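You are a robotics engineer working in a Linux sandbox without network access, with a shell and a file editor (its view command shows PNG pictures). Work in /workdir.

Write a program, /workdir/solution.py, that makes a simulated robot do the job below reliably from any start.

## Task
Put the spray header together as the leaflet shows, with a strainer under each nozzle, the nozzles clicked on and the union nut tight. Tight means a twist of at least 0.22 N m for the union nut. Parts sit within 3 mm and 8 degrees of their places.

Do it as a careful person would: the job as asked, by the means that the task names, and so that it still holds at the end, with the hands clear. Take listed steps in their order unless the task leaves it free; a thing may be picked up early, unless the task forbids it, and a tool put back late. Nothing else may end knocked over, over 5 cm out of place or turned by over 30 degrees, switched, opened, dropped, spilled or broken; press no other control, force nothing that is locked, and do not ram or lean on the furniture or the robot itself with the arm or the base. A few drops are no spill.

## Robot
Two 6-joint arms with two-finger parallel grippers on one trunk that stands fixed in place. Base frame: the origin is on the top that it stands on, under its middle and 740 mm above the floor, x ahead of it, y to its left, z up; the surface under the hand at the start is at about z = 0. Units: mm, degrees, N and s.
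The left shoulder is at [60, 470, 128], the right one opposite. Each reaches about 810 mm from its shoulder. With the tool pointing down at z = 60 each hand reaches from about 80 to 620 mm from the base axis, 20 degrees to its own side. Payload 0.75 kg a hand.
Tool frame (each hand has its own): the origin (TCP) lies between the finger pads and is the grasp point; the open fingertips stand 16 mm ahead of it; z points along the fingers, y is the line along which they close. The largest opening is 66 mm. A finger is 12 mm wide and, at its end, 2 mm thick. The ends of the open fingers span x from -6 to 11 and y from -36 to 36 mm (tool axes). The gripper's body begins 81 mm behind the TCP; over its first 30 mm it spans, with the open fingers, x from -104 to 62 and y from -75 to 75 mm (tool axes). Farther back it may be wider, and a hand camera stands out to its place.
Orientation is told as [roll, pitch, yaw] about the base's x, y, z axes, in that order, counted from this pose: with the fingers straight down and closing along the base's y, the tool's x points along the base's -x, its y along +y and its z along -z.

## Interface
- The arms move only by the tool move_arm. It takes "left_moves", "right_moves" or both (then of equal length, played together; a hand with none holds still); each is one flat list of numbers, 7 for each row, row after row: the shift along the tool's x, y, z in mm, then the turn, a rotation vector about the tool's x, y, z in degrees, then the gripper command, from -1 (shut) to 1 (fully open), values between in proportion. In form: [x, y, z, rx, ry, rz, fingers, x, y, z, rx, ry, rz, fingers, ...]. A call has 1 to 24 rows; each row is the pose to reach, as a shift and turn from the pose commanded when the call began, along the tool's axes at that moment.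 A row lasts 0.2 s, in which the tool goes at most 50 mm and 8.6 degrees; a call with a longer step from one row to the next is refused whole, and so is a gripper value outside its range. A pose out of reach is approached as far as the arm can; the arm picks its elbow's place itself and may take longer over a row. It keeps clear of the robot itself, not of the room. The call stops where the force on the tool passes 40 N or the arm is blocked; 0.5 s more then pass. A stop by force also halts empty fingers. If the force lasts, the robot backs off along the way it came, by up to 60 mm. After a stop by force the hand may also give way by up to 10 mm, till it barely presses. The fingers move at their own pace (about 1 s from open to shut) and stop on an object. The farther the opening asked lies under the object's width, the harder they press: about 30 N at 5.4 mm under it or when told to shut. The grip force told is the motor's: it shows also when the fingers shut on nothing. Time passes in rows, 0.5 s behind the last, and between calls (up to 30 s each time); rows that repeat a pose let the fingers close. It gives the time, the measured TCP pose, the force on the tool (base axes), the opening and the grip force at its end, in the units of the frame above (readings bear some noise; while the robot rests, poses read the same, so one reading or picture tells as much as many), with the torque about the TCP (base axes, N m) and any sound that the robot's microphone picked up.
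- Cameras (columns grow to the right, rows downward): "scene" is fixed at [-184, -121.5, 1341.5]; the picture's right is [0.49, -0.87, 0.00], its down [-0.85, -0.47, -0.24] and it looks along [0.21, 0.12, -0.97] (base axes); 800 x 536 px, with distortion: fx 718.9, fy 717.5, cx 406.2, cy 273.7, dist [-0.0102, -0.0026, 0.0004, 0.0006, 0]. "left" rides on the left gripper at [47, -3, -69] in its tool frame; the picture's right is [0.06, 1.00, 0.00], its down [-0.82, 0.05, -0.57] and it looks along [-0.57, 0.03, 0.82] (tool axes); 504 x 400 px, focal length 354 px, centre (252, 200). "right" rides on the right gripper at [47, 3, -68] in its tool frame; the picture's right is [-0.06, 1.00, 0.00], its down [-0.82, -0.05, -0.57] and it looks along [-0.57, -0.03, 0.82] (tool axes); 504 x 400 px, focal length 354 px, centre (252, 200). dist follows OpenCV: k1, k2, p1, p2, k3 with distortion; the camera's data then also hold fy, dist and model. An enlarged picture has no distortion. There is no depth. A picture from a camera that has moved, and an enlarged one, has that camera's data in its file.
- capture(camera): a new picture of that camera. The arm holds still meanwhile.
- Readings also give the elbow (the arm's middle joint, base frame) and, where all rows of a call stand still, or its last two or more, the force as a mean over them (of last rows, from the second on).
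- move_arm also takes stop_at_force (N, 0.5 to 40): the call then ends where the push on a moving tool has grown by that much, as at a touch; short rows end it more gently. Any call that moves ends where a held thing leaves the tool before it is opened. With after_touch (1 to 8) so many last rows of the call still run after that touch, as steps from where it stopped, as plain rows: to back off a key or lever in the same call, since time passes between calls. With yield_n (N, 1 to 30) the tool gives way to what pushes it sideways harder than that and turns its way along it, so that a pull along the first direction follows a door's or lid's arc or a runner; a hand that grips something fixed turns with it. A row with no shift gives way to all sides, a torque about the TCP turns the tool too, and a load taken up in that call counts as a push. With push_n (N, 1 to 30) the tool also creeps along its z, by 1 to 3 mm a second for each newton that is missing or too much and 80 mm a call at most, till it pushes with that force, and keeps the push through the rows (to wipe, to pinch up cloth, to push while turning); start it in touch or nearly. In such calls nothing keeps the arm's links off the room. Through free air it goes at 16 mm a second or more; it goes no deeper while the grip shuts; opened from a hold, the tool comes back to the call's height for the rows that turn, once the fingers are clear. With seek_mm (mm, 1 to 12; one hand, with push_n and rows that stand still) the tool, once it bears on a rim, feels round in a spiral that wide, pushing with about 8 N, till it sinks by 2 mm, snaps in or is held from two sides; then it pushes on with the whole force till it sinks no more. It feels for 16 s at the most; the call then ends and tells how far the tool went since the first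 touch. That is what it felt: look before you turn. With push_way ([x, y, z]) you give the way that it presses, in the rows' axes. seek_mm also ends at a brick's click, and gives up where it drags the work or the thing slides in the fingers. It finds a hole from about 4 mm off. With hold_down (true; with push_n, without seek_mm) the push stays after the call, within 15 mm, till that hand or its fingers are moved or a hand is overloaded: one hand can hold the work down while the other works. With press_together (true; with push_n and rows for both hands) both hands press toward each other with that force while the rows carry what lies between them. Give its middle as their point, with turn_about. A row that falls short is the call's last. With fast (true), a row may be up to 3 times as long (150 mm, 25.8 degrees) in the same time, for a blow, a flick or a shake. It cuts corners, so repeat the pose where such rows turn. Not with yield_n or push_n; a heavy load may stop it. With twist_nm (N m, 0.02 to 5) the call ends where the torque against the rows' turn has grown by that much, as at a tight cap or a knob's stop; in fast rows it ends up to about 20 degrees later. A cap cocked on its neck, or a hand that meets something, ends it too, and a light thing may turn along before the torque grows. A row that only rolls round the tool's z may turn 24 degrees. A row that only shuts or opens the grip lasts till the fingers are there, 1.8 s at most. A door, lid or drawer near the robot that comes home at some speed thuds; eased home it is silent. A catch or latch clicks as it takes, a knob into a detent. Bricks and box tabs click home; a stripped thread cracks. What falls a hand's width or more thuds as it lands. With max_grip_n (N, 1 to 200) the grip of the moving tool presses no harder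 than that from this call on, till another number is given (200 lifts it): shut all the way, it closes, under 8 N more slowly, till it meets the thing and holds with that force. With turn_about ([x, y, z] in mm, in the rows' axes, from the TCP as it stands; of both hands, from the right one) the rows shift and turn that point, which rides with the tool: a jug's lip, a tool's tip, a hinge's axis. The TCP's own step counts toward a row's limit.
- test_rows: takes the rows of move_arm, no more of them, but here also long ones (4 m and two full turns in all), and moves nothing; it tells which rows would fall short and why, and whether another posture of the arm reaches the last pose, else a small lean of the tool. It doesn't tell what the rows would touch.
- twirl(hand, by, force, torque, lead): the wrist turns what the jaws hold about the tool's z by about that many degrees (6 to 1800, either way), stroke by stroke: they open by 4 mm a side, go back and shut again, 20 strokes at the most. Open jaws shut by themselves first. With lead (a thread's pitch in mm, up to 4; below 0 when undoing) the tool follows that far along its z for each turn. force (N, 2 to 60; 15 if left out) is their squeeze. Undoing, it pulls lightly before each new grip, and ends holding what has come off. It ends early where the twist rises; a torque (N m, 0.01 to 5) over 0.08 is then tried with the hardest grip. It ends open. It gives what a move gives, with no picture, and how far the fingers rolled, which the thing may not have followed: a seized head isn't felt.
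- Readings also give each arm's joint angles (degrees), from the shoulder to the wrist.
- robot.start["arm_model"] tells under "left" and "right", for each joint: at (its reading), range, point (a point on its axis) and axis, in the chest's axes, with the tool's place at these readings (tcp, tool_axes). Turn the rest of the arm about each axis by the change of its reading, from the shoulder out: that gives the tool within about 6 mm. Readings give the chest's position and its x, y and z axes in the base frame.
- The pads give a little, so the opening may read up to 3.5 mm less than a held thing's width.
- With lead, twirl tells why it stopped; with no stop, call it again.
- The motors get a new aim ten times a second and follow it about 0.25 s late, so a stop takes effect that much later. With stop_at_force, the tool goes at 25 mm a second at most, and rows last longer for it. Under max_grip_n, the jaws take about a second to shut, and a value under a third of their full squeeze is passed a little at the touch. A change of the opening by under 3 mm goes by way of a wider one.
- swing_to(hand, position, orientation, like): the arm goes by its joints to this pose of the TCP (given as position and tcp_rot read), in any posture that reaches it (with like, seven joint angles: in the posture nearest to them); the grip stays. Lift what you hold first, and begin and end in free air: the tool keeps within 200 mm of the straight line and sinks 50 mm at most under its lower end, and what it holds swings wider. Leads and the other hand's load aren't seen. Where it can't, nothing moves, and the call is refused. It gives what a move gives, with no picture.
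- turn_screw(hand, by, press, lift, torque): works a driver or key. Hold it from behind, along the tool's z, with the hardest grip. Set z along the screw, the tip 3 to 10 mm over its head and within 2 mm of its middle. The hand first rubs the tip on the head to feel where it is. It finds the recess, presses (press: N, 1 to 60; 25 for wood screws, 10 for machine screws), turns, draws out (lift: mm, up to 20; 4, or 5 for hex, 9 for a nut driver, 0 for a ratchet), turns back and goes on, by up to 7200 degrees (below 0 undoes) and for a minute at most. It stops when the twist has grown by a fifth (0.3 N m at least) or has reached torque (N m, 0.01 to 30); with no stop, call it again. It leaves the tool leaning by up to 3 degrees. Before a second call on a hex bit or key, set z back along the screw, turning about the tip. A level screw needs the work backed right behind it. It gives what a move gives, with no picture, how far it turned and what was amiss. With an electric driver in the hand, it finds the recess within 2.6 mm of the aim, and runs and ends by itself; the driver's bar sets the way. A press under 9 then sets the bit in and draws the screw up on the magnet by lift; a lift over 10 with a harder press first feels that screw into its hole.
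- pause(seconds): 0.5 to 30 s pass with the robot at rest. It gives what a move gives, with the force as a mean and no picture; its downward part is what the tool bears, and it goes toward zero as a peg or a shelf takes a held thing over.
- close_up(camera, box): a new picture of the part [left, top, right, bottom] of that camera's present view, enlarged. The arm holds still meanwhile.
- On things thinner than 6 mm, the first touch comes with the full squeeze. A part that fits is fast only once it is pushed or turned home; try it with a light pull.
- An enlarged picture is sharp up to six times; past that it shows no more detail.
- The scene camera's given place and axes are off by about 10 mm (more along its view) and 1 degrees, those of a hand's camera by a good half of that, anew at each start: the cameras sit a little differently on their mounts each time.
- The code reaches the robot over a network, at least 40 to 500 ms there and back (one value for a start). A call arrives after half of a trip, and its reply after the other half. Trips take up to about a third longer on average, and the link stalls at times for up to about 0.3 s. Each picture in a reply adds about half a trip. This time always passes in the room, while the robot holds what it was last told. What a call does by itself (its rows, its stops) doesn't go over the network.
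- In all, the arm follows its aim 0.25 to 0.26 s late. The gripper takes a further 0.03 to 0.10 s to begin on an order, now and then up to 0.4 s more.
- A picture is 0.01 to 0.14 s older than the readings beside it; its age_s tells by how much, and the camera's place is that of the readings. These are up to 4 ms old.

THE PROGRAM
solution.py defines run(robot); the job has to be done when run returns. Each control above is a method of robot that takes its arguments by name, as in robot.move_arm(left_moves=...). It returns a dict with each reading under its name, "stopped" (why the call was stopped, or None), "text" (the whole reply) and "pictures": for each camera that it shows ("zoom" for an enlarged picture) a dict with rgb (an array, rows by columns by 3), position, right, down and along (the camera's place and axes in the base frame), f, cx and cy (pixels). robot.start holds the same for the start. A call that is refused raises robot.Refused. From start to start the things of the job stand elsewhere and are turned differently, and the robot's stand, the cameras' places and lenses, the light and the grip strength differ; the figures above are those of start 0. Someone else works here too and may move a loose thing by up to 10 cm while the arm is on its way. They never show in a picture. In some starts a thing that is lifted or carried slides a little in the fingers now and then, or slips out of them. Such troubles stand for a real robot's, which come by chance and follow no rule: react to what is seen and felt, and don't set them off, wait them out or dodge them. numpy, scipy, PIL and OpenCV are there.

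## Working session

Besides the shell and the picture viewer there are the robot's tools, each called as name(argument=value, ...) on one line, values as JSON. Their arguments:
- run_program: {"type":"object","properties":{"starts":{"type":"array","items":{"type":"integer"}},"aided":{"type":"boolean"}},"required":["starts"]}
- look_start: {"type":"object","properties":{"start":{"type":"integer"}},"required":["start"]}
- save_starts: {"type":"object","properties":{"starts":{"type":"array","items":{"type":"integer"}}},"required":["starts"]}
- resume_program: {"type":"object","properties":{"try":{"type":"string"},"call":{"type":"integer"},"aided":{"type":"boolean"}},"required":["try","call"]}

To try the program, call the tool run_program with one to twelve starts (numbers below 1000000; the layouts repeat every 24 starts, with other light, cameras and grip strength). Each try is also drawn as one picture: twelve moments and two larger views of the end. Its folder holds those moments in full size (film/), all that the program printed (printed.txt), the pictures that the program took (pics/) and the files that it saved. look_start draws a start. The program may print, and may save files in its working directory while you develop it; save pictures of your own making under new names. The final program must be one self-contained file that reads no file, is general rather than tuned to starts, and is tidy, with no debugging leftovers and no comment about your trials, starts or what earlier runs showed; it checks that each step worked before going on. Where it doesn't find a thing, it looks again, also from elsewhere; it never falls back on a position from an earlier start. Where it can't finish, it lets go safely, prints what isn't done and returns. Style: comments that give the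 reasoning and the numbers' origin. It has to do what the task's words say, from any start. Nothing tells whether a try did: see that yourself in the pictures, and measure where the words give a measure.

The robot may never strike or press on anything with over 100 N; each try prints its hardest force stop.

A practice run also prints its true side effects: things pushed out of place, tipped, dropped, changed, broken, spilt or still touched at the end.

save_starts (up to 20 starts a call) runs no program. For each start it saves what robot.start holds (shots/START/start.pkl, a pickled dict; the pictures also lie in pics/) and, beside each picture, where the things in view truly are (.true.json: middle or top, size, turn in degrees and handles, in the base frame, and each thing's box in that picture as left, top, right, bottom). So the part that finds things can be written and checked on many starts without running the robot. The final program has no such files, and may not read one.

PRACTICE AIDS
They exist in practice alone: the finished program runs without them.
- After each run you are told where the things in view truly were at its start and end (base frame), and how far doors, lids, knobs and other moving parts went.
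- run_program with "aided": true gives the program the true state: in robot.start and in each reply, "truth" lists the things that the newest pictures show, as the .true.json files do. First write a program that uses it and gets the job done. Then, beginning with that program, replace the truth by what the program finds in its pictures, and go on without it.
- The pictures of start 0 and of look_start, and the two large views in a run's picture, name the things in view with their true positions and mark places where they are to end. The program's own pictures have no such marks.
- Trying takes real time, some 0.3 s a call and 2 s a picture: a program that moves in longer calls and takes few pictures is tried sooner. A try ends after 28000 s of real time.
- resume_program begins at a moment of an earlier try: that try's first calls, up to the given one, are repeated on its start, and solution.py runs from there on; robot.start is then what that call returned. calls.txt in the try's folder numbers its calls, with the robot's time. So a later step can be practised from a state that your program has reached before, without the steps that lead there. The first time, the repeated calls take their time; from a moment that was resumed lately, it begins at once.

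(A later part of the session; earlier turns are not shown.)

```bash
cd /workdir && ls && wc -l src/*.py && cat mk.py && cat dev/q1.py
```

```text
dev
ed.py
mk.py
pics
runs
shots
solution.py
src
src_028
src_old
start0
tmp
tools_montage.py
  310 src/a_base.py
  320 src/b_view.py
  141 src/c_cal.py
  143 src/d_find.py
  167 src/e_world.py
  107 src/f_plan.py
  268 src/g_job.py
 1456 total
# usage: mk.py experiment.py [run call]  -> builds solution.py for practice
import sys,glob,pickle,base64
s=''.join(open(f).read() for f in sorted(glob.glob('src/*.py')))+open('dev/dbg.py').read()+open(sys.argv[1]).read()
if len(sys.argv)>2:
    S=pickle.load(open(f'runs/{sys.argv[2]}/states.pkl','rb'))
    if len(sys.argv)==3: print(list(S)); sys.exit()
    s+='\nSTATE=%r\n'%base64.b64encode(S[int(sys.argv[3])])
open('solution.py','w').write(s); compile(s,'solution.py','exec')
def run(robot):
    r,b=begin(robot,Job)
    try:
        if 'STATE' in globals():
            b.begun=True
            try:
                while step:=b.next_step(): step(); mark(b)
            except Trouble as t: note('TROUBLE',t)
        b.work(); b.free_hands(); note('UNDONE',b.undone())
    except Exception: note(traceback.format_exc())
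    finally:
        r.save(); open('notes.txt','w').write(''.join(NOTES))
```

```bash
cd /workdir && cat src/a_base.py src/b_view.py
```

```text
import cv2
import numpy as np
from scipy.optimize import least_squares, lsq_linear
from scipy.spatial.transform import Rotation

UP = np.array([0.0, 0.0, 1.0])
DOWN = np.diag([-1.0, 1.0, -1.0])       # the tool's axes at roll = pitch = yaw = 0
JOINTS = [0, 1, 3, 4, 5, 6]             # the third of the seven readings is no real joint
TIP = np.array([3.5, -0.5, 16.0])       # middle between the fingers' ends, in tool axes


class Trouble(Exception):
    """A step did not go as it should."""


def unit(v):
    return v / np.linalg.norm(v, axis=-1, keepdims=True)


def flat(v):
    """The level part of a vector."""
    return np.array([v[0], v[1], 0.0])


def at(p, z):
    return np.array([p[0], p[1], z], float)


def span(a, b):
    """Distance on the table."""
    return float(np.hypot(a[0] - b[0], a[1] - b[1]))


def lifted(pose, height):
    return pose + np.r_[0, 0, height, 0, 0, 0]


def heading(angle):
    return np.array([np.cos(np.radians(angle)), np.sin(np.radians(angle)), 0.0])


def turn(v):
    """Rotation matrix of a rotation vector in degrees."""
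    return cv2.Rodrigues(np.radians(np.asarray(v, float)))[0]


def rotvec(R):
    return Rotation.from_matrix(R).as_rotvec(degrees=True)


def axes(angles):
    """The tool's axes at [roll, pitch, yaw]; roll and pitch ride with the yaw."""
    return Rotation.from_euler("xyz", angles, degrees=True).as_matrix() @ DOWN


def picture_axes(picture):
    return Rotation.from_matrix(np.c_[picture["right"], picture["down"], picture["along"]]).as_matrix()


class Arm:
    """One arm. A pose is six numbers: the true place of TIP, then roll, pitch and yaw."""

    def __init__(self, robot, hand):
        start = robot.start
        model = start["arm_model"][hand]
        chest = np.array(start["chest position"])
        self.robot, self.hand = robot, hand
        self.side = 1 if hand == "left" else -1
        self.zero = np.array(model["at"])[JOINTS]
        self.limits = np.array(model["range"])[JOINTS]
        self.pivots = np.array(model["point"])[JOINTS] + chest
        self.spindles = unit(np.array(model["axis"])[JOINTS])
        self.skews = np.array([np.cross(np.eye(3), a) for a in self.spindles])
        self.tcp = np.array(model["tcp"]) + chest
        self.tool = Rotation.from_matrix(np.array(model["tool_axes"]).T).as_matrix()
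        self.shoulder = self.pivots[1]
        self.errors = np.zeros(24)      # see ERROR_SPREAD
        self.opening = 66.0
        self.grip = None                # how it holds a part, if it holds one
        self.snapped = False            # whether a snap has been heard since this was cleared
        self.q = self.zero
        self.take(start)
        self.pull = np.zeros(6)
        picture = start["pictures"][hand]
        p, R = self.chain(self.q)[:2]
        self.mount = R.T @ (picture["position"] - p), R.T @ picture_axes(picture)

    # Kinematics

    def chain(self, q):
        """TCP, tool axes and each joint's line for joint angles q (one set or many)."""
        a = np.radians(q - self.zero)[..., None, None]
        steps = np.eye(3) + np.sin(a) * self.skews + (1 - np.cos(a)) * (self.skews @ self.skews)
        R, t, lines = np.eye(3), np.zeros(3), []
        for i, pivot in enumerate(self.pivots):
            point = R @ pivot + t
            lines.append((point, R @ self.spindles[i]))
            R = R @ steps[..., i, :, :]
            t = point - R @ pivot
        return R @ self.tcp + t, R @ self.tool, lines

    def real(self, q, errors=None):
        """The angles that the links truly stand at when the motors read q."""
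        e = self.errors if errors is None else errors
        return q + e[:6] + e[6:12] * np.sin(np.radians(q)) + e[12:18] * np.cos(np.radians(q))

    def frame(self, q, true=True):
        """Place, axes and Jacobian (per degree): of the true TIP, or of the TCP as it is read."""
        p, R, lines = self.chain(self.real(q) if true else q)
        if true:
            p = p + R @ TIP
        points, spindles = np.array(lines).transpose(1, 0, 2)
        return p, R, np.vstack([np.radians(np.cross(spindles, p - points)).T, spindles.T])

    def solve(self, p, R, q, true=True):
        """Joint readings for a pose, by Newton's method from q; None out of reach."""
        for _ in range(30):
            p1, R1, J = self.frame(q, true)
            step = np.linalg.solve(J, np.r_[p - p1, rotvec(R @ R1.T)])
            q = q + step * min(1, 20 / max(abs(step).max(), 1e-9))
            if abs(step).max() < 0.01:
                return q
        return None

    def camera(self, q, errors=None):
        """True place and axes of the hand's camera."""
        e = self.errors if errors is None else errors
        p, R, _ = self.chain(self.real(q, e))
        return p + R @ (self.mount[0] + e[18:21]), R @ self.mount[1] @ turn(e[21:24])

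    def bearing(self, p):
        return np.degrees(np.arctan2(p[1] - self.shoulder[1], p[0] - self.shoulder[0]))

    def stretch(self, pose):
        """Distance from shoulder to wrist in a pose; upper arm and forearm add up to 606 mm."""
        return np.linalg.norm(pose[:3] - axes(pose[3:]) @ (TIP + [0, 0, 200]) - self.shoulder)

    def reaches(self, pose, limit=594):
        """Whether a pose lies within the arm's length and 3 degrees inside its joints' ranges."""
        if self.stretch(pose) > limit:
            return False
        base = -self.side * self.bearing(pose)
        q = self.solve(pose[:3], axes(pose[3:]), np.array([base, 0, 90, 0, 90, base + self.side * pose[5]]))
        return q is not None and (q > self.limits[:, 0] + 3).all() and (q < self.limits[:, 1] - 3).all()

    def pose(self):
        """The present pose. The yaw is counted through the wrist's roll, so it does not wrap."""
        p, R, _ = self.frame(self.q)
        angles = Rotation.from_matrix(R @ DOWN).as_euler("xyz", degrees=True)
        angles[2] += 360 * np.round((self.side * (self.q[5] - self.q[0]) - angles[2]) / 360)
        return np.r_[p, angles]

    def take(self, reply):
        """Keeps a reply's readings. The TCP is read more finely than the joints, so they come from it."""
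        read = {key[len(self.hand) + 1:]: value for key, value in reply.items() if key.startswith(self.hand)}
        rough = np.array(read["joint angles"])[JOINTS]
        fine = self.solve(np.array(read["position"]), axes(read["tcp_rot"]), rough, true=False)
        self.q = rough if fine is None else fine
        self.width, self.reply = read["gripper_width"], reply
        self.snapped |= "snap" in reply.get("text", "")
        self.push, self.twist = read["wrist_force"][2], read["moment"][2]       # upward, and about the upright

    # Motion

    def play(self, q):
        """Degrees by which each joint trails its command while it moves (friction over stiffness).

        The shoulder's share grows with the weight it bears, that is with the reach.
        """
        reach = span(self.chain(q)[0], self.shoulder)
        return np.array([0.13, 0.15 + 0.0013 * reach, 0.1 + 0.0008 * reach, 0.1, 0.35, 0.24])

    def lead(self, track):
        """Commands that take the joints along a track: each is kept ahead by its play."""
        pull, last = self.pull, self.q
        commands = [last + pull]
        for q in track:
            # A joint that has hardly anywhere to go is not pulled through all its play: it would jump.
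            room = 4 * abs(q - last)
            pull = pull + np.clip(np.sign(q - last) * self.play(q) - pull, -room, room)
            last = q
            (p0, R0, _), (p1, R1, _) = self.chain(commands[-1]), self.chain(q + pull)
            if np.linalg.norm(p1 - p0) > 49 or np.linalg.norm(rotvec(R0.T @ R1)) > 8.4:     # a row's limits
                commands.append((commands[-1] + q + pull) / 2)
            commands.append(q + pull)
        return np.array(commands)

    def drive(self, track, opening=None, **options):
        """Follows a list of joint angles, with the jaws told to this opening."""
        if opening is not None:
            self.opening = opening
        commands = self.lead(track)
        for i in range(0, len(commands) - 1, 21):       # 21 rows stay under half a turn
            p, R, _ = self.chain(commands[i:i + 22])
            rows = np.c_[(p[1:] - p[0]) @ R[0], rotvec(R[0].T @ R[1:]), np.full(len(p) - 1, self.opening / 33 - 1)]
            before = self.q
            self.take(self.robot.move_arm(**{self.hand + "_moves": rows.ravel().tolist()}, **options))
            play, pull = self.play(self.q), commands[i + len(p) - 1] - self.q
            # A joint that has followed its pull stands near the edge of its play. Each stop scatters by half a
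            # millimetre, so the sum is only drawn part of the way toward that.
            followed = (self.q - before) * np.sign(pull) > 0.1
            limit = play * (1 + 0.3 * followed)
            self.pull = np.clip(pull + 0.4 * followed * (np.sign(pull) * play - pull), -limit, limit)
            if self.reply["stopped"]:
                self.pull = np.zeros(6)
                raise Trouble(f"the {self.hand} hand was stopped: {self.reply['stopped']}")
            if self.grip and self.width < self.grip.kind.width - 5:
                raise Trouble(f"the {self.grip.kind.name} is no longer in the {self.hand} hand")

    def track(self, poses, speed=36.0):
        """Joint angles along straight lines through the poses, `speed` mm a row, easing into the last."""
        here, q, track = self.pose(), self.q, []
        for k, pose in enumerate(poses):
            way = np.asarray(pose, float) - here
            if k < len(poses) - 1 and abs(way).max() < 1:
                continue
            count = max(1, int(np.ceil(max(np.linalg.norm(way[:3]) / speed, np.linalg.norm(way[3:]) / 7))))
            shares = list(np.arange(1, count + 1) / count)
            if k == len(poses) - 1 and np.linalg.norm(way[:3]) > 14 * count:
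                shares[-1:] = [1 - 0.3 / count, 1, 1]
            for share in shares:
                step = here + share * way
                q = self.solve(step[:3], axes(step[3:]), q)
                if q is None or (q < self.limits[:, 0]).any() or (q > self.limits[:, 1]).any():
                    raise Trouble(f"the {self.hand} hand cannot reach {np.round(step)}")
                track.append(q)
            here = here + way
        return track

    def move(self, *poses, speed=36.0, **options):
        self.drive(self.track(poses, speed), **options)

    def sink(self, pose):
        """One short step down to a pose, in which shoulder, elbow and wrist do not turn back.

        A joint that turns back has to cross its play, which costs a millimetre or two. So a joint that
        is ahead waits, and the others make up for it; the height and the tilt matter least.
        """
        p, R, J = self.frame(self.q)
        way = np.sign(np.linalg.solve(J, -np.r_[UP, 0, 0, 0])) * [0, 1, 1, 0, 1, 0]
        weights = np.array([1, 1, 0.3, 0.5, 0.5, 0.3])
        miss = np.r_[pose[:3] - p, rotvec(axes(pose[3:]) @ R.T)]
        step = lsq_linear(J * weights[:, None], miss * weights, (np.where(way > 0, 0, -99), np.where(way < 0, 0, 99))).x
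        self.drive([self.q + step * share for share in (0.33, 0.66, 1)])

    def descend(self, pose):
        """Comes down to a pose in ever shorter steps, each of which mends what the last one missed."""
        for _ in range(14):
            height = self.pose()[2] - pose[2]
            if height < 1.2:
                break
            left = height - max(3.0, 0.4 * height)
            stage = lifted(pose, left if left > 1.5 else 0)
            (self.move if height > 28 else self.sink)(stage)

    def settle(self, pose):
        """Comes down to a pose with open fingers, and mends a miss of over 2 mm to the side."""
        self.descend(pose)
        for _ in range(3):
            if span(self.pose(), pose) > 2:
                self.move(pose)

    def press(self, home, force, step, enough=-7):
        """Steps down toward a pose, till something pushes back this hard, a snap is heard or the hand is low enough.

        Says how high above that pose it then stands. The soft joints add some 2.5 N a mm.
        """
        free = self.push
        for _ in range(20):
            height = self.pose()[2] - home[2]
            if self.push - free > force or self.snapped or height < enough:
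                break
            self.sink(lifted(home, height - step(height)))
        return self.pose()[2] - home[2]

    def send(self, rows, **options):
        """Plays rows as they are, and gives the reason if they were stopped."""
        rows = [[*row, self.opening / 33 - 1] for row in rows]
        self.take(self.robot.move_arm(**{self.hand + "_moves": np.ravel(rows).tolist()}, **options))
        if self.reply["stopped"]:
            self.pull = np.zeros(6)     # a stop sets the command to where the arm is
        return self.reply["stopped"]

    def seek(self):
        """Feels round for the hole that the held part has just missed."""
        self.send([[0] * 6], push_n=5, seek_mm=3, push_way=(-axes(self.pose()[3:])[2]).tolist())

    def roll(self, angle, lead=0.0, **options):
        """Turns the wrist alone, going down by `lead` mm a turn; says whether a rising twist stopped it."""
        for part in np.diff(np.linspace(0, angle, int(abs(angle) // 151) + 2)):
            turns = np.linspace(0, part, int(abs(part) // 24) + 2)[1:]      # a row may roll 24 degrees
            stopped = self.send([[0, 0, lead * a / 360, 0, 0, a] for a in turns], **options)
            if stopped and "torque" not in stopped:
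                raise Trouble(f"the {self.hand} hand was stopped: {stopped}")
            if stopped:
                return True
        return False

    def jaws(self, opening, **options):
        self.drive([self.q], opening, **options)

    def look(self, box=None):
        """A picture from the hand's camera, or an enlarged part of it."""
        if box is None:
            picture = self.robot.capture(camera=self.hand)["pictures"][self.hand]
        else:
            picture = self.robot.close_up(camera=self.hand, box=box)["pictures"]["zoom"]
        view = View(self, picture)
        self.pull, self.q = self.pull + self.q - view.q, view.q      # the joints creep on after a move
        return view


# Seeing

def sample(image, uv):
    """The image's values at the pixels uv (any shape); zero outside."""
    points = np.asarray(uv, np.float32).reshape(-1, 2)
    padded = np.zeros((len(points) // 512 * 512 + 512, 2), np.float32)
    padded[:len(points)] = points
    values = cv2.remap(image, padded.reshape(-1, 512, 2), None, cv2.INTER_LINEAR)
    return values.reshape(len(padded), -1)[:len(points)].reshape(np.shape(uv)[:-1] + image.shape[2:])


def edge_field(rgb):
    """Per pixel: edge strength times the cosine and sine of twice the edge's angle, and the strength.

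    Doubling the angle makes it all one whether a rim shows light on dark or dark on light.
< truncated lines 328-354 >
..._init__(self, arm, picture):
        self.arm, self.width, self.grip = arm, arm.width, arm.grip
        self.rgb, self.f = picture["rgb"], picture["f"]
        self.mid = np.array([picture["cx"], picture["cy"]]) - 0.5
        R = picture_axes(picture) @ arm.mount[1].T
        self.q = arm.solve(picture["position"] - R @ arm.mount[0], R, arm.q, true=False)
        self.edges, self.tints = edge_field(self.rgb), None
        self.update()

    def update(self):
        """Takes over the arm's latest calibration, and masks out the fingers and what they hold."""
        self.eye, self.R = self.arm.camera(self.q)
        self.tip, self.tool, _ = self.arm.frame(self.q)
        self.free = np.ones(self.rgb.shape[:2], np.float32)
        for side in (-1, 1):
            corners = self.pixels(self.from_tool(finger_outline(self.width - 1.5, side, 3.5) + [0.7, 0, 0.7]))
            below = [[corners[-1, 0], 9999], [side * 9999, 9999], [side * 9999, corners[0, 1]]]
            cv2.fillPoly(self.free, [np.round(np.vstack([corners, below])).astype(np.int32)], 0)
        if self.grip:
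            points, _ = self.grip.kind.shape.outline(self.tip + self.tool @ self.grip.foot, self.tool @ self.grip.axis(), self.eye)
            cv2.fillConvexPoly(self.free, cv2.convexHull(self.pixels(points).astype(np.int32)), 0)
            self.free = cv2.erode(self.free, np.ones((7, 7)))

    def from_tool(self, points):
        return self.tip + (points - TIP) @ self.tool.T

    def pixels(self, points):
        v = (points - self.eye) @ self.R
        return self.mid + self.f * v[..., :2] / np.maximum(v[..., 2:], 1e-3)

    def ground(self, uv, z):
        """Where the rays of the pixels uv meet the height z."""
        uv = np.asarray(uv, float)
        rays = np.concatenate([(uv - self.mid) / self.f, np.ones(uv.shape[:-1] + (1,))], -1) @ self.R.T
        return self.eye + rays * (z - self.eye[2]) / np.minimum(rays[..., 2:], -1e-3)

    def shows(self, points):
        return sample(self.free, self.pixels(points)) > 0.99

    def zoom(self, points):
        """An enlarged picture of what lies round these points; the arm must still stand where it stood."""
        uv = self.pixels(points)
        middle = (uv.min(0) + uv.max(0)) / 2
        half = np.clip((np.ptp(uv, axis=0) / SIZE).max() * 0.6, 1 / 12, 1 / 2) * SIZE      # sharp up to six times
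        middle = np.clip(middle, half, SIZE - half)
        return self.arm.look(np.ravel([middle - half, middle + half]).astype(int).tolist())

    def match(self, outline, shifts, sharp=False):
        """How well the picture's edges run along an outline (points, tangents) at each shift: -1 to 1.

        With sharp, strong edges count more, which makes the peak narrow.
        """
        points, tangents = outline
        tx, ty = unit(self.pixels(points + 0.1 * tangents) - self.pixels(points)).T.astype(np.float32)
        e = sample(self.edges, self.pixels(points + shifts[:, None]))
        along = (e[..., 0] * (ty * ty - tx * tx) - e[..., 1] * 2 * tx * ty) / (e[..., 2] + GRAIN)
        return (along * e[..., 2] ** 0.25 if sharp else along).mean(1)

    def visible(self, outline):
        keep = self.shows(outline[0])
        return outline[0][keep], outline[1][keep]

    def locate(self, shape, foot, half, axis=UP, plane=((1, 0, 0), (0, 1, 0))):
        """Best place of a shape within `half` mm of foot: its foot, the match and the share in view."""
        coarse = max(0.3, 1.1 * np.linalg.norm(foot - self.eye) / self.f)      # about a pixel
        for size, step in ((half, coarse), (coarse * 1.5, coarse / 3), (coarse / 2, coarse / 10)):
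            whole = shape.outline(foot, axis, self.eye)
            seen = self.visible(whole)
            if len(seen[0]) < 12:
                return foot, 0.0, 0.0
            shifts = grid(size, step, *plane)
            shift = shifts[self.match(seen, shifts, sharp=size != half).argmax()]
            foot = foot + shift
        return foot, float(self.match(seen, shift[None])[0]), len(seen[0]) / len(whole[0])

    def refine(self, shape, place, x, spread):
        """Draws a shape's outline onto the nearest edges, to a fraction of a pixel.

        place(x) gives its foot and axis; x starts close by, and is expected within `spread` of zero.
        """
        for reach in (0.8, 0.5, 0.3):
            foot, axis = place(x)
            points, tangents = shape.outline(foot, axis, self.eye)
            uv = self.pixels(points)
            normals = unit(self.pixels(points + 0.1 * tangents) - uv)[:, ::-1] * [1, -1]
            steps = np.linspace(-1, 1, 61) * max(1.2, reach * self.f / np.linalg.norm(foot - self.eye))
            one, other = (sample(self.rgb.astype(np.float32), uv[:, None] + (steps[:, None] + gap) * normals[:, None])
                          for gap in (-0.8, 0.8))
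            contrast = np.linalg.norm(one - other, axis=2)
            best = contrast.argmax(1)
            weights = 0.5 * np.tanh(contrast.max(1) / 25) * (best % 60 > 0)

            def costs(x):
                new_foot, new_axis = place(x)
                moved = new_foot + (points - foot) @ turn(np.degrees(np.cross(new_axis, axis)))
                m = 2 * (((self.pixels(moved) - uv) * normals).sum(1) - steps[best])
                return np.r_[weights * np.sign(m) * np.sqrt(np.log1p(m * m)), x / spread]

            x = least_squares(costs, x, max_nfev=10).x
        return x


class Shape:
    """A turned part: outer and inner radius over the height, as lists of (radius, height).

    rims: the corners that show as edges. soft: a rounded one, which shows only against the background.
    """

    def __init__(self, outer, inner=((0, 0),), rims=None, soft=None):
        self.outer, self.inner, self.soft = np.array(outer, float), np.array(inner, float), soft
        self.radius, self.height = self.outer.max(0)
        self.rims = np.array(rims if rims else [rim for rim in (*outer, *inner) if rim[0]], float)

    def above(self, z):
        """What sticks out of a hole this deep."""
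        outer = [(np.interp(z, *self.outer.T[::-1]), z), *self.outer[self.outer[:, 1] > z]]
        return Shape(outer, self.inner, list(self.rims[self.rims[:, 1] > z]))

    def solid(self, points):
        r, z = np.hypot(points[..., 0], points[..., 1]), points[..., 2]
        outer, inner = (np.interp(z, *profile.T[::-1]) for profile in (self.outer, self.inner))
        return (z > self.outer[0, 1] + 0.2) & (z < self.height - 0.2) & (r < outer - 0.2) & (r > inner + 0.2 * np.sign(inner))

    def outline(self, foot, axis, eye):
        """Points and tangents of the rims and sides that are seen from the eye, about 1.3 mm apart."""
        rise = (eye - foot) @ axis
        toward = unit(eye - foot - rise * axis + 1e-6)
        frame = np.array([toward, np.cross(axis, toward), axis])
        eye = frame @ (eye - foot)
        points, tangents = [], []
        for r, z in self.rims:
            a = np.linspace(0, 2 * np.pi, int(8 + 4 * r), endpoint=False)
            if z == self.soft:
                a = a[eye[0] * np.cos(a) < r]
            points.append(np.c_[r * np.cos(a), r * np.sin(a), np.full(len(a), z)])
            tangents.append(np.c_[-np.sin(a), np.cos(a), 0 * a])
        for (r0, z0), (r1, z1) in zip(self.outer, self.outer[1:]):
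            cosine = (r0 + (r1 - r0) * (eye[2] - z0) / max(z1 - z0, 1e-6)) / eye[0]
            if z1 - z0 > 2.5 and z0 >= 0 and z1 <= self.rims[:, 1].max() and abs(cosine) < 0.9:
                count = int((z1 - z0) * min(0.7, 1.5 * eye[0] / np.linalg.norm(eye)))       # fewer when seen end on
                share = (np.arange(count)[:, None] + 0.5) / max(count, 1)
                for sine in np.sqrt(1 - cosine ** 2) * np.array([-1, 1]):
                    low, high = (np.array([r * cosine, r * sine, z]) for r, z in ((r0, z0), (r1, z1)))
                    points.append(low + share * (high - low))
                    tangents.append(unit(high - low) + 0 * share)
        points, tangents = np.vstack(points), np.vstack(tangents)
        steps = np.array([0.7, 1.4, 2.2, 3.2, 4.5, 6, 8, 11, 14, 18, 23, 29, 36])[:, None, None]
        seen = ~self.solid(points + steps * unit(eye - points)).any(0)
        return foot + points[seen] @ frame, tangents[seen] @ frame


def candidates(view, z, radii, mask=None, probe=0):
    """Places at height z where a view shows circles of these radii, and how clearly.

    With a mask, the share of it on a circle of radius `probe` counts too.
    """
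    scale, reach = 1.5, 1.1 * (view.eye[2] - z)
    corners = view.ground(SIZE * [[0, 0], [0, 1], [1, 0], [1, 1]], z)[:, :2]
    low, high = (np.clip(c, view.eye[:2] - reach, view.eye[:2] + reach) for c in (corners.min(0), corners.max(0)))
    xy = np.stack(np.meshgrid(*(np.arange(a, b + 1, 1 / scale) for a, b in zip(low, high))), -1)
    uv = view.pixels(np.dstack([xy, np.full(xy.shape[:2], float(z))])).astype(np.float32)
    e = edge_field(cv2.remap(view.rgb, uv, None, cv2.INTER_CUBIC, borderMode=cv2.BORDER_REPLICATE))
    size = int(scale * (max(radii) + 2))
    x, y = np.meshgrid(*[np.arange(-size, size + 1) / scale] * 2)

    def circles(radii):
        weights = sum(np.exp(-(np.hypot(x, y) - r) ** 2) for r in radii)
        return weights / weights.sum()

    score = sum(cv2.filter2D(e[..., i] / (e[..., 2] + GRAIN / 2), -1, circles(radii) * wave(2 * np.arctan2(y, x)))
                for i, wave in enumerate((np.cos, np.sin)))
    if mask is not None:
        score *= cv2.filter2D(cv2.remap(mask, uv, None, cv2.INTER_LINEAR), -1, circles([probe]))
    peaks = (score == cv2.dilate(score, np.ones((17, 17)))) & (score > 0.2)
    order = np.argsort(-score[peaks])[:30]
    return xy[peaks][order], score[peaks][order]


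# The header's sizes, measured in enlarged pictures. Mouths are counted from their top face.
PORT = Shape([(10, -12), (10, 0)], [(6.5, -1), (7.5, 0)], rims=[(6.5, -1), (7.5, 0), (9.7, 0)])
INLET = Shape([(16, -12), (16, 0)], [(8.5, -1), (9.5, 0)], rims=[(8.5, -1), (9.5, 0), (15.7, 0)])
EMPTY_PORT = 36, (6.8, 9.7)     # height and radii of the circles that it shows from above
MOUTHS = np.array([[a, b, 36] for a in (-118, -62, 62, 118) for b in (-42, 42)] + [[0, 0, 40]], float)


def mouths(header):
    """The eight ports and the inlet of a header that lies at (x, y, yaw)."""
    return MOUTHS @ turn([0, 0, header[2]]).T + at(header, 0)


def spot_header(view, guess=None, tops=(EMPTY_PORT,)):
    """The header's (x, y, yaw) in a view, and which port shows at which pixel; None if it is not there.

    The arm may still be off by degrees, so the pattern of ports may come out 8 % too large or small.
    """
    found, scores = (np.concatenate(part) for part in zip(*(candidates(view, z, radii) for z, radii in tops)))
    found, scores = found[scores > 0.33], scores[scores > 0.33]
    found, ports = found @ [1, 1j], MOUTHS[:8, :2] @ [1, 1j]
    a, b = np.triu_indices(len(found), 1)
    i, j = np.nonzero(~np.eye(8, dtype=bool))
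    twists = (found[a] - found[b])[:, None] / (ports[i] - ports[j])
    middles = found[a][:, None] - twists * ports[i]
    fits = abs(abs(twists) - 1) < 0.08
    if guess is not None:
        fits &= (abs(middles - complex(*guess[:2])) < 55) & (abs(np.angle(twists / np.exp(1j * np.radians(guess[2])))) < 0.25)
    if not fits.any():
        return None
    twists, middles = twists[fits], middles[fits]
    gaps = abs((middles[:, None] + twists[:, None] * ports)[..., None] - found)
    best = (np.maximum(1 - (gaps.min(2) / 8) ** 2, 0) * scores[gaps.argmin(2)]).sum(1).argmax()
    hits = {k: found[gaps[best, k].argmin()] for k in range(8) if gaps[best, k].min() < 7}
    if len(hits) < (6 if guess is None else 5):
        return None
    header = np.array([middles[best].real, middles[best].imag, np.degrees(np.angle(twists[best]))])
    return header, {k: view.pixels(np.array([p.real, p.imag, 36])) for k, p in hits.items()}


def spot_fingers(views):
    """The pixels of both fingers' ends. In the median of many views only the fingers stay sharp."""
    view = views[0]
    grey = cv2.GaussianBlur(np.log(np.median([v.rgb for v in views], 0).mean(2).astype(np.float32) + 20), (0, 0), 0.7)
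    ends = []
    for side in (-1, 1):
        corners = view.pixels(view.from_tool(finger_outline(view.width, side, 0.8)))
        share = np.linspace(0.1, 0.9, 12)[:, None]
        points = np.vstack([corners[k] + share * (corners[k + 1] - corners[k]) for k in (0, 2, 3)])
        outward = np.repeat(unit(np.diff(corners, axis=0))[[0, 2, 3], ::-1] * [-side, side], 12, 0)
        shift = np.zeros(2)
        for half, step, gap in ((60, 1.5, 2.5), (2, 0.1, 0.8)):
            shifts = shift + grid(half, step)[:, :2]
            uv = points + shifts[:, None]
            contrast = np.tanh(sample(grey, uv + gap * outward) - sample(grey, uv - gap * outward))
            shift = shifts[contrast.mean(1).argmax()]
        ends.append(corners[2:4].mean(0) + shift)
    return np.array(ends)


# How far each unknown of an arm may be off: the joints' zeros, a share that changes with the
# angle (sine, cosine), and the camera's place and turn on its mount. Degrees and mm.
ERROR_SPREAD = np.repeat([3.0, 0.5, 0.5, 5.0, 0.7], [6, 6, 6, 3, 3])


def fit_arms(arms, header, sightings, fingers):
    """Fits both arms' errors and the header's place to sightings (view, {mouth: pixel}) and finger ends."""
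    tables = []
    for arm in arms:
        rows = [(view, k, uv) for view, seen in sightings if view.arm is arm for k, uv in seen.items()]
        tables.append((np.array([v.q for v, _, _ in rows]), [k for _, k, _ in rows],
                       np.array([(uv - v.mid) / v.f for v, _, uv in rows])))

    def misses(x):
        """Distances in mm between the rays and the things they should meet."""
        out = []
        for arm, errors, (q, which, rays) in zip(arms, x[3:].reshape(2, -1) * ERROR_SPREAD, tables):
            if which:
                eye, R = arm.camera(q, errors)
                v = np.einsum("ni,nij->nj", mouths(x[:3])[which] - eye, R)
                out.append(v[:, :2] - rays * v[:, 2:])
            if arm in fingers:
                view, ends = fingers[arm]
                v = TIP + np.outer([-1, 1], [0, view.width / 2, 0]) - arm.mount[0] - errors[18:21]
                v = v @ arm.mount[1] @ turn(errors[21:24])
                out.append(5 * (v[:, :2] - (ends - view.mid) / view.f * v[:, 2:]))     # weighs as many views
        return np.concatenate(out).ravel()

    def costs(x, scale):
        m = misses(x) / scale
        return np.r_[np.sign(m) * np.sqrt(np.log1p(m * m)) * scale / 0.3, x[3:]]

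    x = np.r_[header, *(arm.errors / ERROR_SPREAD for arm in arms)]
    for scale in (20, 3, 0.6):       # outliers count less and less
        x = least_squares(costs, x, args=(scale,), max_nfev=8).x
    for arm, errors in zip(arms, x[3:].reshape(2, -1) * ERROR_SPREAD):
        arm.errors = errors
    for view, _ in sightings:
        view.update()
    return x[:3], misses(x)
```

```bash
cd /workdir && sed -n 12,50p src/b_view.py; cat src/c_cal.py src/d_find.py
```

```text
def edge_field(rgb):
    """Per pixel: edge strength times the cosine and sine of twice the edge's angle, and the strength.

    Doubling the angle makes it all one whether a rim shows light on dark or dark on light.
    """
    g = cv2.GaussianBlur(np.log(rgb.astype(np.float32) + 20), (0, 0), 0.7)
    gx, gy = cv2.Scharr(g, cv2.CV_32F, 1, 0) / 32, cv2.Scharr(g, cv2.CV_32F, 0, 1) / 32
    return np.dstack([(gx * gx - gy * gy).mean(2), (2 * gx * gy).mean(2), (gx * gx + gy * gy).mean(2)])


SIZE = np.array([504, 400])     # of the hands' pictures
GRAIN = 0.012 ** 2      # edge strength that the cameras' grain alone reaches


def grid(half, step, first=(1, 0, 0), second=(0, 1, 0)):
    """Shifts on a square grid in the plane of two directions."""
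    a = np.arange(-round(half / step), round(half / step) + 1) * step
    return (a[:, None, None] * np.array(first, float) + a[None, :, None] * np.array(second, float)).reshape(-1, 3)


def finger_outline(width, side, length=1.0):
    """A finger's silhouette from the hand's camera, in tool axes: outer edge, end, inner edge."""
    corners = np.array([[5 + 2.3 * length, 1.5 + 8.7 * length, -15 * length], [5, 1.5, 0], [5, 0, 0], [-5, 0, 0],
                        [-5 - 5.2 * length, 1.45 * length, -15 * length]])
    return TIP + (corners + [0, width / 2, 0]) * [1, side, 1]


class View:
    """A picture from a hand's camera, placed by the arm's calibration."""

    def __init__(self, arm, picture):
        self.arm, self.width, self.grip = arm, arm.width, arm.grip
        self.rgb, self.f = picture["rgb"], picture["f"]
        self.mid = np.array([picture["cx"], picture["cy"]]) - 0.5
        R = picture_axes(picture) @ arm.mount[1].T
        self.q = arm.solve(picture["position"] - R @ arm.mount[0], R, arm.q, true=False)
        self.edges, self.tints = edge_field(self.rgb), None


# Getting about

ALOFT = 125     # at this height of the fingers, what they hold clears the fitted hose tail (91 mm)


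def aim(arm, point, distance, angles, off=19):
    """The pose from which the camera sees a point at this distance, `off` degrees off the tool's z.

    At 19 degrees the point lies just above the fingers in the picture.
    """
    middle = arm.bearing(point)
    angles = np.r_[angles[:2], np.clip(angles[2], middle - 155, middle + 155)]      # the wrist rolls 175 either way
    ahead = np.array([47, 0, -69]) + distance * (turn([0, -off, 0]) @ UP) - TIP
    pose = np.r_[point - axes(angles) @ ahead, angles]
    while arm.stretch(pose) > 575:
        pose[:3] += 5 * unit(flat(arm.shoulder - pose[:3]))
    return pose


def climb(arm, pose):
    """Two poses on the way from a pose to the travelling height: straight up, then drawn in where the reach ends."""
    pose = np.array(pose, float)
    while pose[2] < ALOFT and arm.stretch(pose) < 597:
        pose[2] += 2
    top = np.r_[pose[:2], max(pose[2], ALOFT), pose[3:]]
    while arm.stretch(top) > 599:
        top[:3] += 2 * unit(flat(arm.shoulder - top[:3]))
    return pose, top


def in_the_open(arm, pose, z):
    """The nearest pose where the hand can turn freely: clear of the trunk, the leaflet and its own shoulder."""
    x = max(np.clip(pose[0], 160, 300), arm.shoulder[0] + np.sqrt(max(230 ** 2 - (pose[1] - arm.shoulder[1]) ** 2, 0)))
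    middle = arm.bearing((x, pose[1]))
    return climb(arm, [x, pose[1], z, 0, 0, np.clip(pose[5], middle - 165, middle + 165)])[1]


def travel(arm, goal, **options):
    """Takes the hand up, across the open middle of the table and down to a pose."""
    here = arm.pose()
    way = []
    if span(here, goal) > 30 or abs(here - goal)[3:].max() > 20:
        z = max(here[2], goal[2])
        way = [*climb(arm, here), in_the_open(arm, here, z), in_the_open(arm, goal, z), *climb(arm, goal)[::-1]]
    arm.move(*way, goal, **options)
    if np.linalg.norm((arm.pose() - goal)[:3]) > 20:
        raise Trouble(f"the {arm.hand} hand did not get to {np.round(goal[:3])}")


def withdraw(arm):
    """Parks the arm high up on its own side."""
    rest = np.array([290, 400 * arm.side, 220, 0, 0, 0], float)
    if np.linalg.norm((arm.pose() - rest)[:3]) > 20:
        travel(arm, rest)


def overlook(arms, arm, pose):
    """A view from a pose high over the table, between wide open fingers and with the other arm out of the way."""
    withdraw(arms[arm is arms[0]])
    travel(arm, pose, opening=66)
    return arm.look()


def find_header(arms, tops=(EMPTY_PORT,)):
    """The header's rough place, and the view that shows it."""
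    for x, y, yaw in ((210, 40, 0), (210, -80, 0), (230, 130, -30), (230, -130, 30), (290, 40, 0), (170, -40, 60),
                      (170, 40, -60), (290, -60, 0), (220, 200, -70), (220, -200, 70)):
        arm = arms[y < 0]
        view = overlook(arms, arm, aim(arm, np.array([x, y, 0]), 355, [0, 8, yaw]))
        spotted = spot_header(view, tops=tops)
        if spotted:
            return spotted[0], view
    raise Trouble("the header was not found")


# Calibration

def measure_mouths(view, header, half):
    """The pixels of the mouths that show well, within `half` mm of where they are expected."""
    near = {k: mouth for k, mouth in enumerate(mouths(header))
            if view.shows(mouth) and span(mouth, view.eye) < 1.1 * (view.eye[2] - mouth[2])}
    shapes, shift, seen = [PORT] * 8 + [INLET], np.zeros(3), {}
    if near and half > 5:       # far off: first one shift for them all
        outlines = [view.visible(shapes[k].outline(mouth, UP, view.eye)) for k, mouth in near.items()]
        shifts = grid(half, 1.0)
        shift, half = shifts[view.match([np.vstack(part)[::2] for part in zip(*outlines)], shifts).argmax()], 5
    for k, mouth in near.items():
        place, match, share = view.locate(shapes[k], mouth + shift, half)
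        if match > 0.45 and share > 0.9:
            seen[k] = view.pixels(place)
    return seen


# Views of the header for the left arm: distance, roll, pitch, yaw, shift along y. The right arm's are
# their mirror images. Each wrist joint swings widely, so that its error can be told from the others.
ROUND = [(310, 0, 8, 0, 0), (300, -12, 12, 30, 0), (240, 10, -5, 70, 0), (160, 0, 0, 100, 30), (170, -8, 8, 20, 60),
         (240, 14, -5, -10, 0), (160, 0, 0, -30, -30), (290, 0, 14, -70, 20), (160, 8, 0, -100, 80),
         (240, -12, -8, -140, 30), (170, 0, 0, -170, 60)]


def gauge(arms, header):
    """One round of each arm over the header; its place, or None where the views do not agree."""
    sightings, fingers = [], {}
    for arm, other in (arms, arms[::-1]):
        withdraw(other)
        views = []
        for distance, roll, pitch, yaw, shift in ROUND:
            point = np.array([header[0], header[1] + shift * arm.side, 36])
            arm.move(aim(arm, point, distance, [roll * arm.side, pitch, yaw * arm.side]))
            view = arm.look()
            views.append(view)
            spotted = spot_header(view, header)
            sightings.append((view, spotted[1] if spotted else measure_mouths(view, header, 24)))
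            if sightings[-1][1]:
                header, _ = fit_arms(arms, header, sightings, fingers)
            elif len(views) > 2 and not any(seen for _, seen in sightings[-3:]):
                return None
        fingers[arm] = views[0], spot_fingers(views)
    for half in (10, 3, 1.5):
        header, _ = fit_arms(arms, header, sightings, fingers)
        sightings = [(view, measure_mouths(view, header, half)) for view, _ in sightings]
    header, misses = fit_arms(arms, header, sightings, fingers)
    note("gauge", header, np.percentile(abs(misses), [50, 90, 99]), [len(s) for v, s in sightings])
    blank = sum(not seen for _, seen in sightings)
    return header if blank <= 3 and np.percentile(abs(misses), 90) < 1 else None


def calibrate(arms):
    """Finds how far the arms and their cameras truly stand from their readings, with the header as gauge.

    If the views disagree, the header has been moved meanwhile, and it all starts anew.
    """
    for _ in range(4):
        for arm in arms:
            arm.errors = np.zeros(24)
        header = gauge(arms, find_header(arms)[0])
        if header is not None:
            return header
    raise Trouble("the cameras could not be calibrated on the header")


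# The parts

class Kind:
    """A sort of part. Its profile was measured in enlarged pictures.

    probe: a ring (radius, height) on its top that shows its colour. rims: radii of the circles seen there.
    grip: the fingertips' height over its foot. sunk: how much of it a hole may hide.
    meets, seat: its foot's height over the table where it first meets its place, and where it is home.
    """

    def __init__(self, name, colour, shape, probe, rims, grip, meets, seat, sunk=0):
        self.name, self.colour, self.shape, self.probe, self.rims = name, colour, shape, probe, rims
        self.grip, self.meets, self.seat = grip, meets, seat
        self.upper = shape.above(sunk) if sunk else shape
        self.width = 2 * np.interp(grip + 1, *shape.outer.T[::-1])


NOZZLE = Shape([(14, 0), (14, 25.4), (12.4, 28.8), (6, 30.6), (5, 33)], [(2.75, 33)],
               [(14, 0), (14, 25.4), (12.4, 28.8), (5, 33), (2.75, 33)], soft=25.4)
RESTRICTOR = Kind("flow restrictor", "green", Shape([(8, 0), (8, 28)], [(3, 28)]), (5.5, 28), (8, 3), 19, 40, 24, 16)
WASHER = Kind("washer", "dark", Shape([(15, 0), (15, 8)], [(9, 0), (9, 8)]), (12, 8), (15, 9), 2, 52, 40)
TAIL = Kind("hose tail", "brass", Shape([(15, 0), (15, 3), (11.4, 3), (11.4, 37), (9.7, 43)], [(7, 43)]),
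            (8.4, 43), (9.7, 7), 22, 52, 48)
NUT = Kind("union nut", "grey", Shape([(21, 0), (21, 17), (20.4, 20)], [(12.2, 15.5), (12.2, 20)], soft=17),
           (16, 20), (20.5, 12), 6, 91, 43)
NUT_ON_TAIL = Shape([(21, 0), (21, 17), (20.4, 20), (11.4, 20), (11.4, 42)], rims=[(21, 0), (21, 17), (20.4, 20), (11.8, 20)], soft=17)
STRAINER = Kind("strainer", "white", Shape([(5, 0), (6, 1), (6, 6), (6, 18), (6, 23), (5, 24)]), (3, 24), (5.7,), 15, 36, 24, 12)
BLUE = Kind("blue nozzle", "blue", NOZZLE, (9, 28), (13.5,), 12, 48, 24)
RED = Kind("red nozzle", "red", NOZZLE, (9, 28), (13.5,), 12, 48, 24)

# The leaflet: the order of its steps, and what goes on each mouth (blue inside, red outside, then the inlet).
KINDS = [RESTRICTOR, WASHER, TAIL, NUT, STRAINER, BLUE, RED]
STACKS = [[STRAINER, BLUE if abs(a) < 90 else RED] for a, _, _ in MOUTHS[:8]] + [KINDS[:4]]


class Part:
    """A loose part: where its foot is and which way its axis points."""

    def __init__(self, kind, foot, axis=UP):
        self.kind, self.foot, self.axis = kind, foot, axis

    def middle(self):
        return self.foot + self.axis * self.kind.shape.height / 2

    def bounds(self):
        """Points round it, with some margin."""
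        size = np.hypot(self.kind.shape.radius, self.kind.shape.height / 2) + 3
        return self.middle() + size * np.vstack([np.eye(3), -np.eye(3)])


def tint(view, colour):
    """Mask of the pixels of a colour. The limits lie about halfway between the parts' colours and grey."""
    if not view.tints:
        g = np.log(view.rgb.astype(np.float32) + 10)
        red, blue, light = g[..., 0] - g[..., 1], g[..., 2] - g[..., 1], g.mean(2)
        light = light - np.percentile(light[view.free > 0][::20], 60)
        plain = (abs(red) < 0.2) & (abs(blue) < 0.25)
        view.tints = {"red": (red > 0.5) & (blue > -0.4), "blue": (blue > 0.3) & (red < -0.2),
                      "green": (red < -0.3) & (blue < -0.2), "brass": (red > 0.08) & (red < 0.45) & (blue < -0.28),
                      "plain": plain, "white": plain & (light > -0.15), "grey": plain & (light < -0.1),
                      "dark": plain & (light < -0.45)}
    return view.tints[colour] * view.free


def share_of(view, colour, points):
    """The share of the visible points that show a colour."""
    points = points[view.shows(points)]
    return float(sample(tint(view, colour), view.pixels(points)).mean()) if len(points) else 0.0


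def ring(r, z=0.0, count=24):
    return np.array([r * heading(a) + z * UP for a in np.arange(count) * 360 / count])


def examine(view, kind, foot, half, shape=None):
    """The best place for an upright part near foot, and how sure it is that one stands there (0 to 1)."""
    foot, match, share = view.locate(shape or kind.upper, foot, half)
    return foot, (share > 0.45) * match * min(1.0, share_of(view, kind.colour, foot + ring(*kind.probe)) / 0.75)


def standing(view, kind):
    """What looks like upright parts of a kind in a view. Strainers in their tray stand 4 mm up."""
    z = 4.0 * (kind is STRAINER)
    places, _ = candidates(view, z + kind.probe[1], kind.rims, tint(view, kind.colour), kind.probe[0])
    found = []
    for p in places:
        raised = z and share_of(view, "plain", at(p, 0) + ring(14, 13)) < 0.5
        found.append(examine(view, kind, view.ground(view.pixels(at(p, z + kind.probe[1])), z * raised + kind.probe[1]) - kind.probe[1] * UP, 3))
    return [Part(kind, foot) for foot, sure in found if sure > 0.5]


def bare(view, spot, radius):
    """Whether a view shows nothing but the plain table round a spot."""
    points = grid(radius, 1.5)
    points = spot + points[np.linalg.norm(points, axis=1) < radius]
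    seen = points[view.shows(points)]
    return (len(seen) > 0.6 * len(points) and share_of(view, "plain", seen) > 0.97
            and (sample(view.edges, view.pixels(seen))[:, 2] > 0.04 ** 2).mean() < 0.015)


class Grip:
    """How a part sits between the fingers.

    slant: the tool's pitch while the part is upright. foot: the part's foot from TIP, in tool axes.
    """

    def __init__(self, kind, slant):
        self.kind, self.slant = kind, slant
        if abs(slant) < 30:
            self.foot = -kind.grip * self.axis()
        else:       # from the side: round its middle, with the fingertips just past its axis
            self.foot = -0.55 * kind.shape.height * self.axis() - 3 * UP

    def axis(self):
        return turn([0, -self.slant, 0]) @ -UP

    def pose(self, foot, axis, yaw):
        """The hand's pose that gives the part this foot and axis."""
        pitch = (self.slant + np.degrees(np.arctan2(axis @ heading(yaw), axis[2])) + 180) % 360 - 180
        return np.r_[foot - axes([0, pitch, yaw]) @ self.foot, 0, pitch, yaw]

    def measure(self, view):
        """Finds the part in an enlarged picture, since it may have slid or swung between the pads."""
        def place(x):
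            swing = turn([0, -x[3], 0])
            return view.tip + view.tool @ (swing @ self.foot + x[:3]), view.tool @ swing @ self.axis()

        shape, slides, tries = self.kind.shape, np.arange(-8, 8.1, 0.3), []
        for depth in (-3, 0, 3, 6, 9):
            for swing in range(-20, 21, 4):
                outline = shape.outline(*place(np.array([0, 0, depth, swing])), view.eye)
                match = view.match(outline, slides[:, None] * view.tool[:, 0]) - 0.005 * (abs(slides) + abs(depth) + abs(swing))
                tries.append((match.max(), np.array([slides[match.argmax()], 0, depth, swing])))
        starts = [x for _, x in sorted(tries, key=lambda one: -one[0])[:4]] + [np.zeros(4)]
        view = view.zoom(np.vstack([shape.outline(*place(x), view.eye)[0] for x in starts]))
        fits = [view.refine(shape, place, x, np.array([3, 0.5, 3, 4])) for x in starts]
        matches = [view.match(shape.outline(*place(x), view.eye), np.zeros((1, 3)))[0] - 0.003 * abs(x).sum() for x in fits]
        x = fits[np.argmax(matches)]
        note("  held", self.foot, self.slant, max(matches), np.array(matches), x)
        if max(matches) > 0.3:
            self.foot, self.slant = (place(x)[0] - view.tip) @ view.tool, self.slant + x[3]
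```

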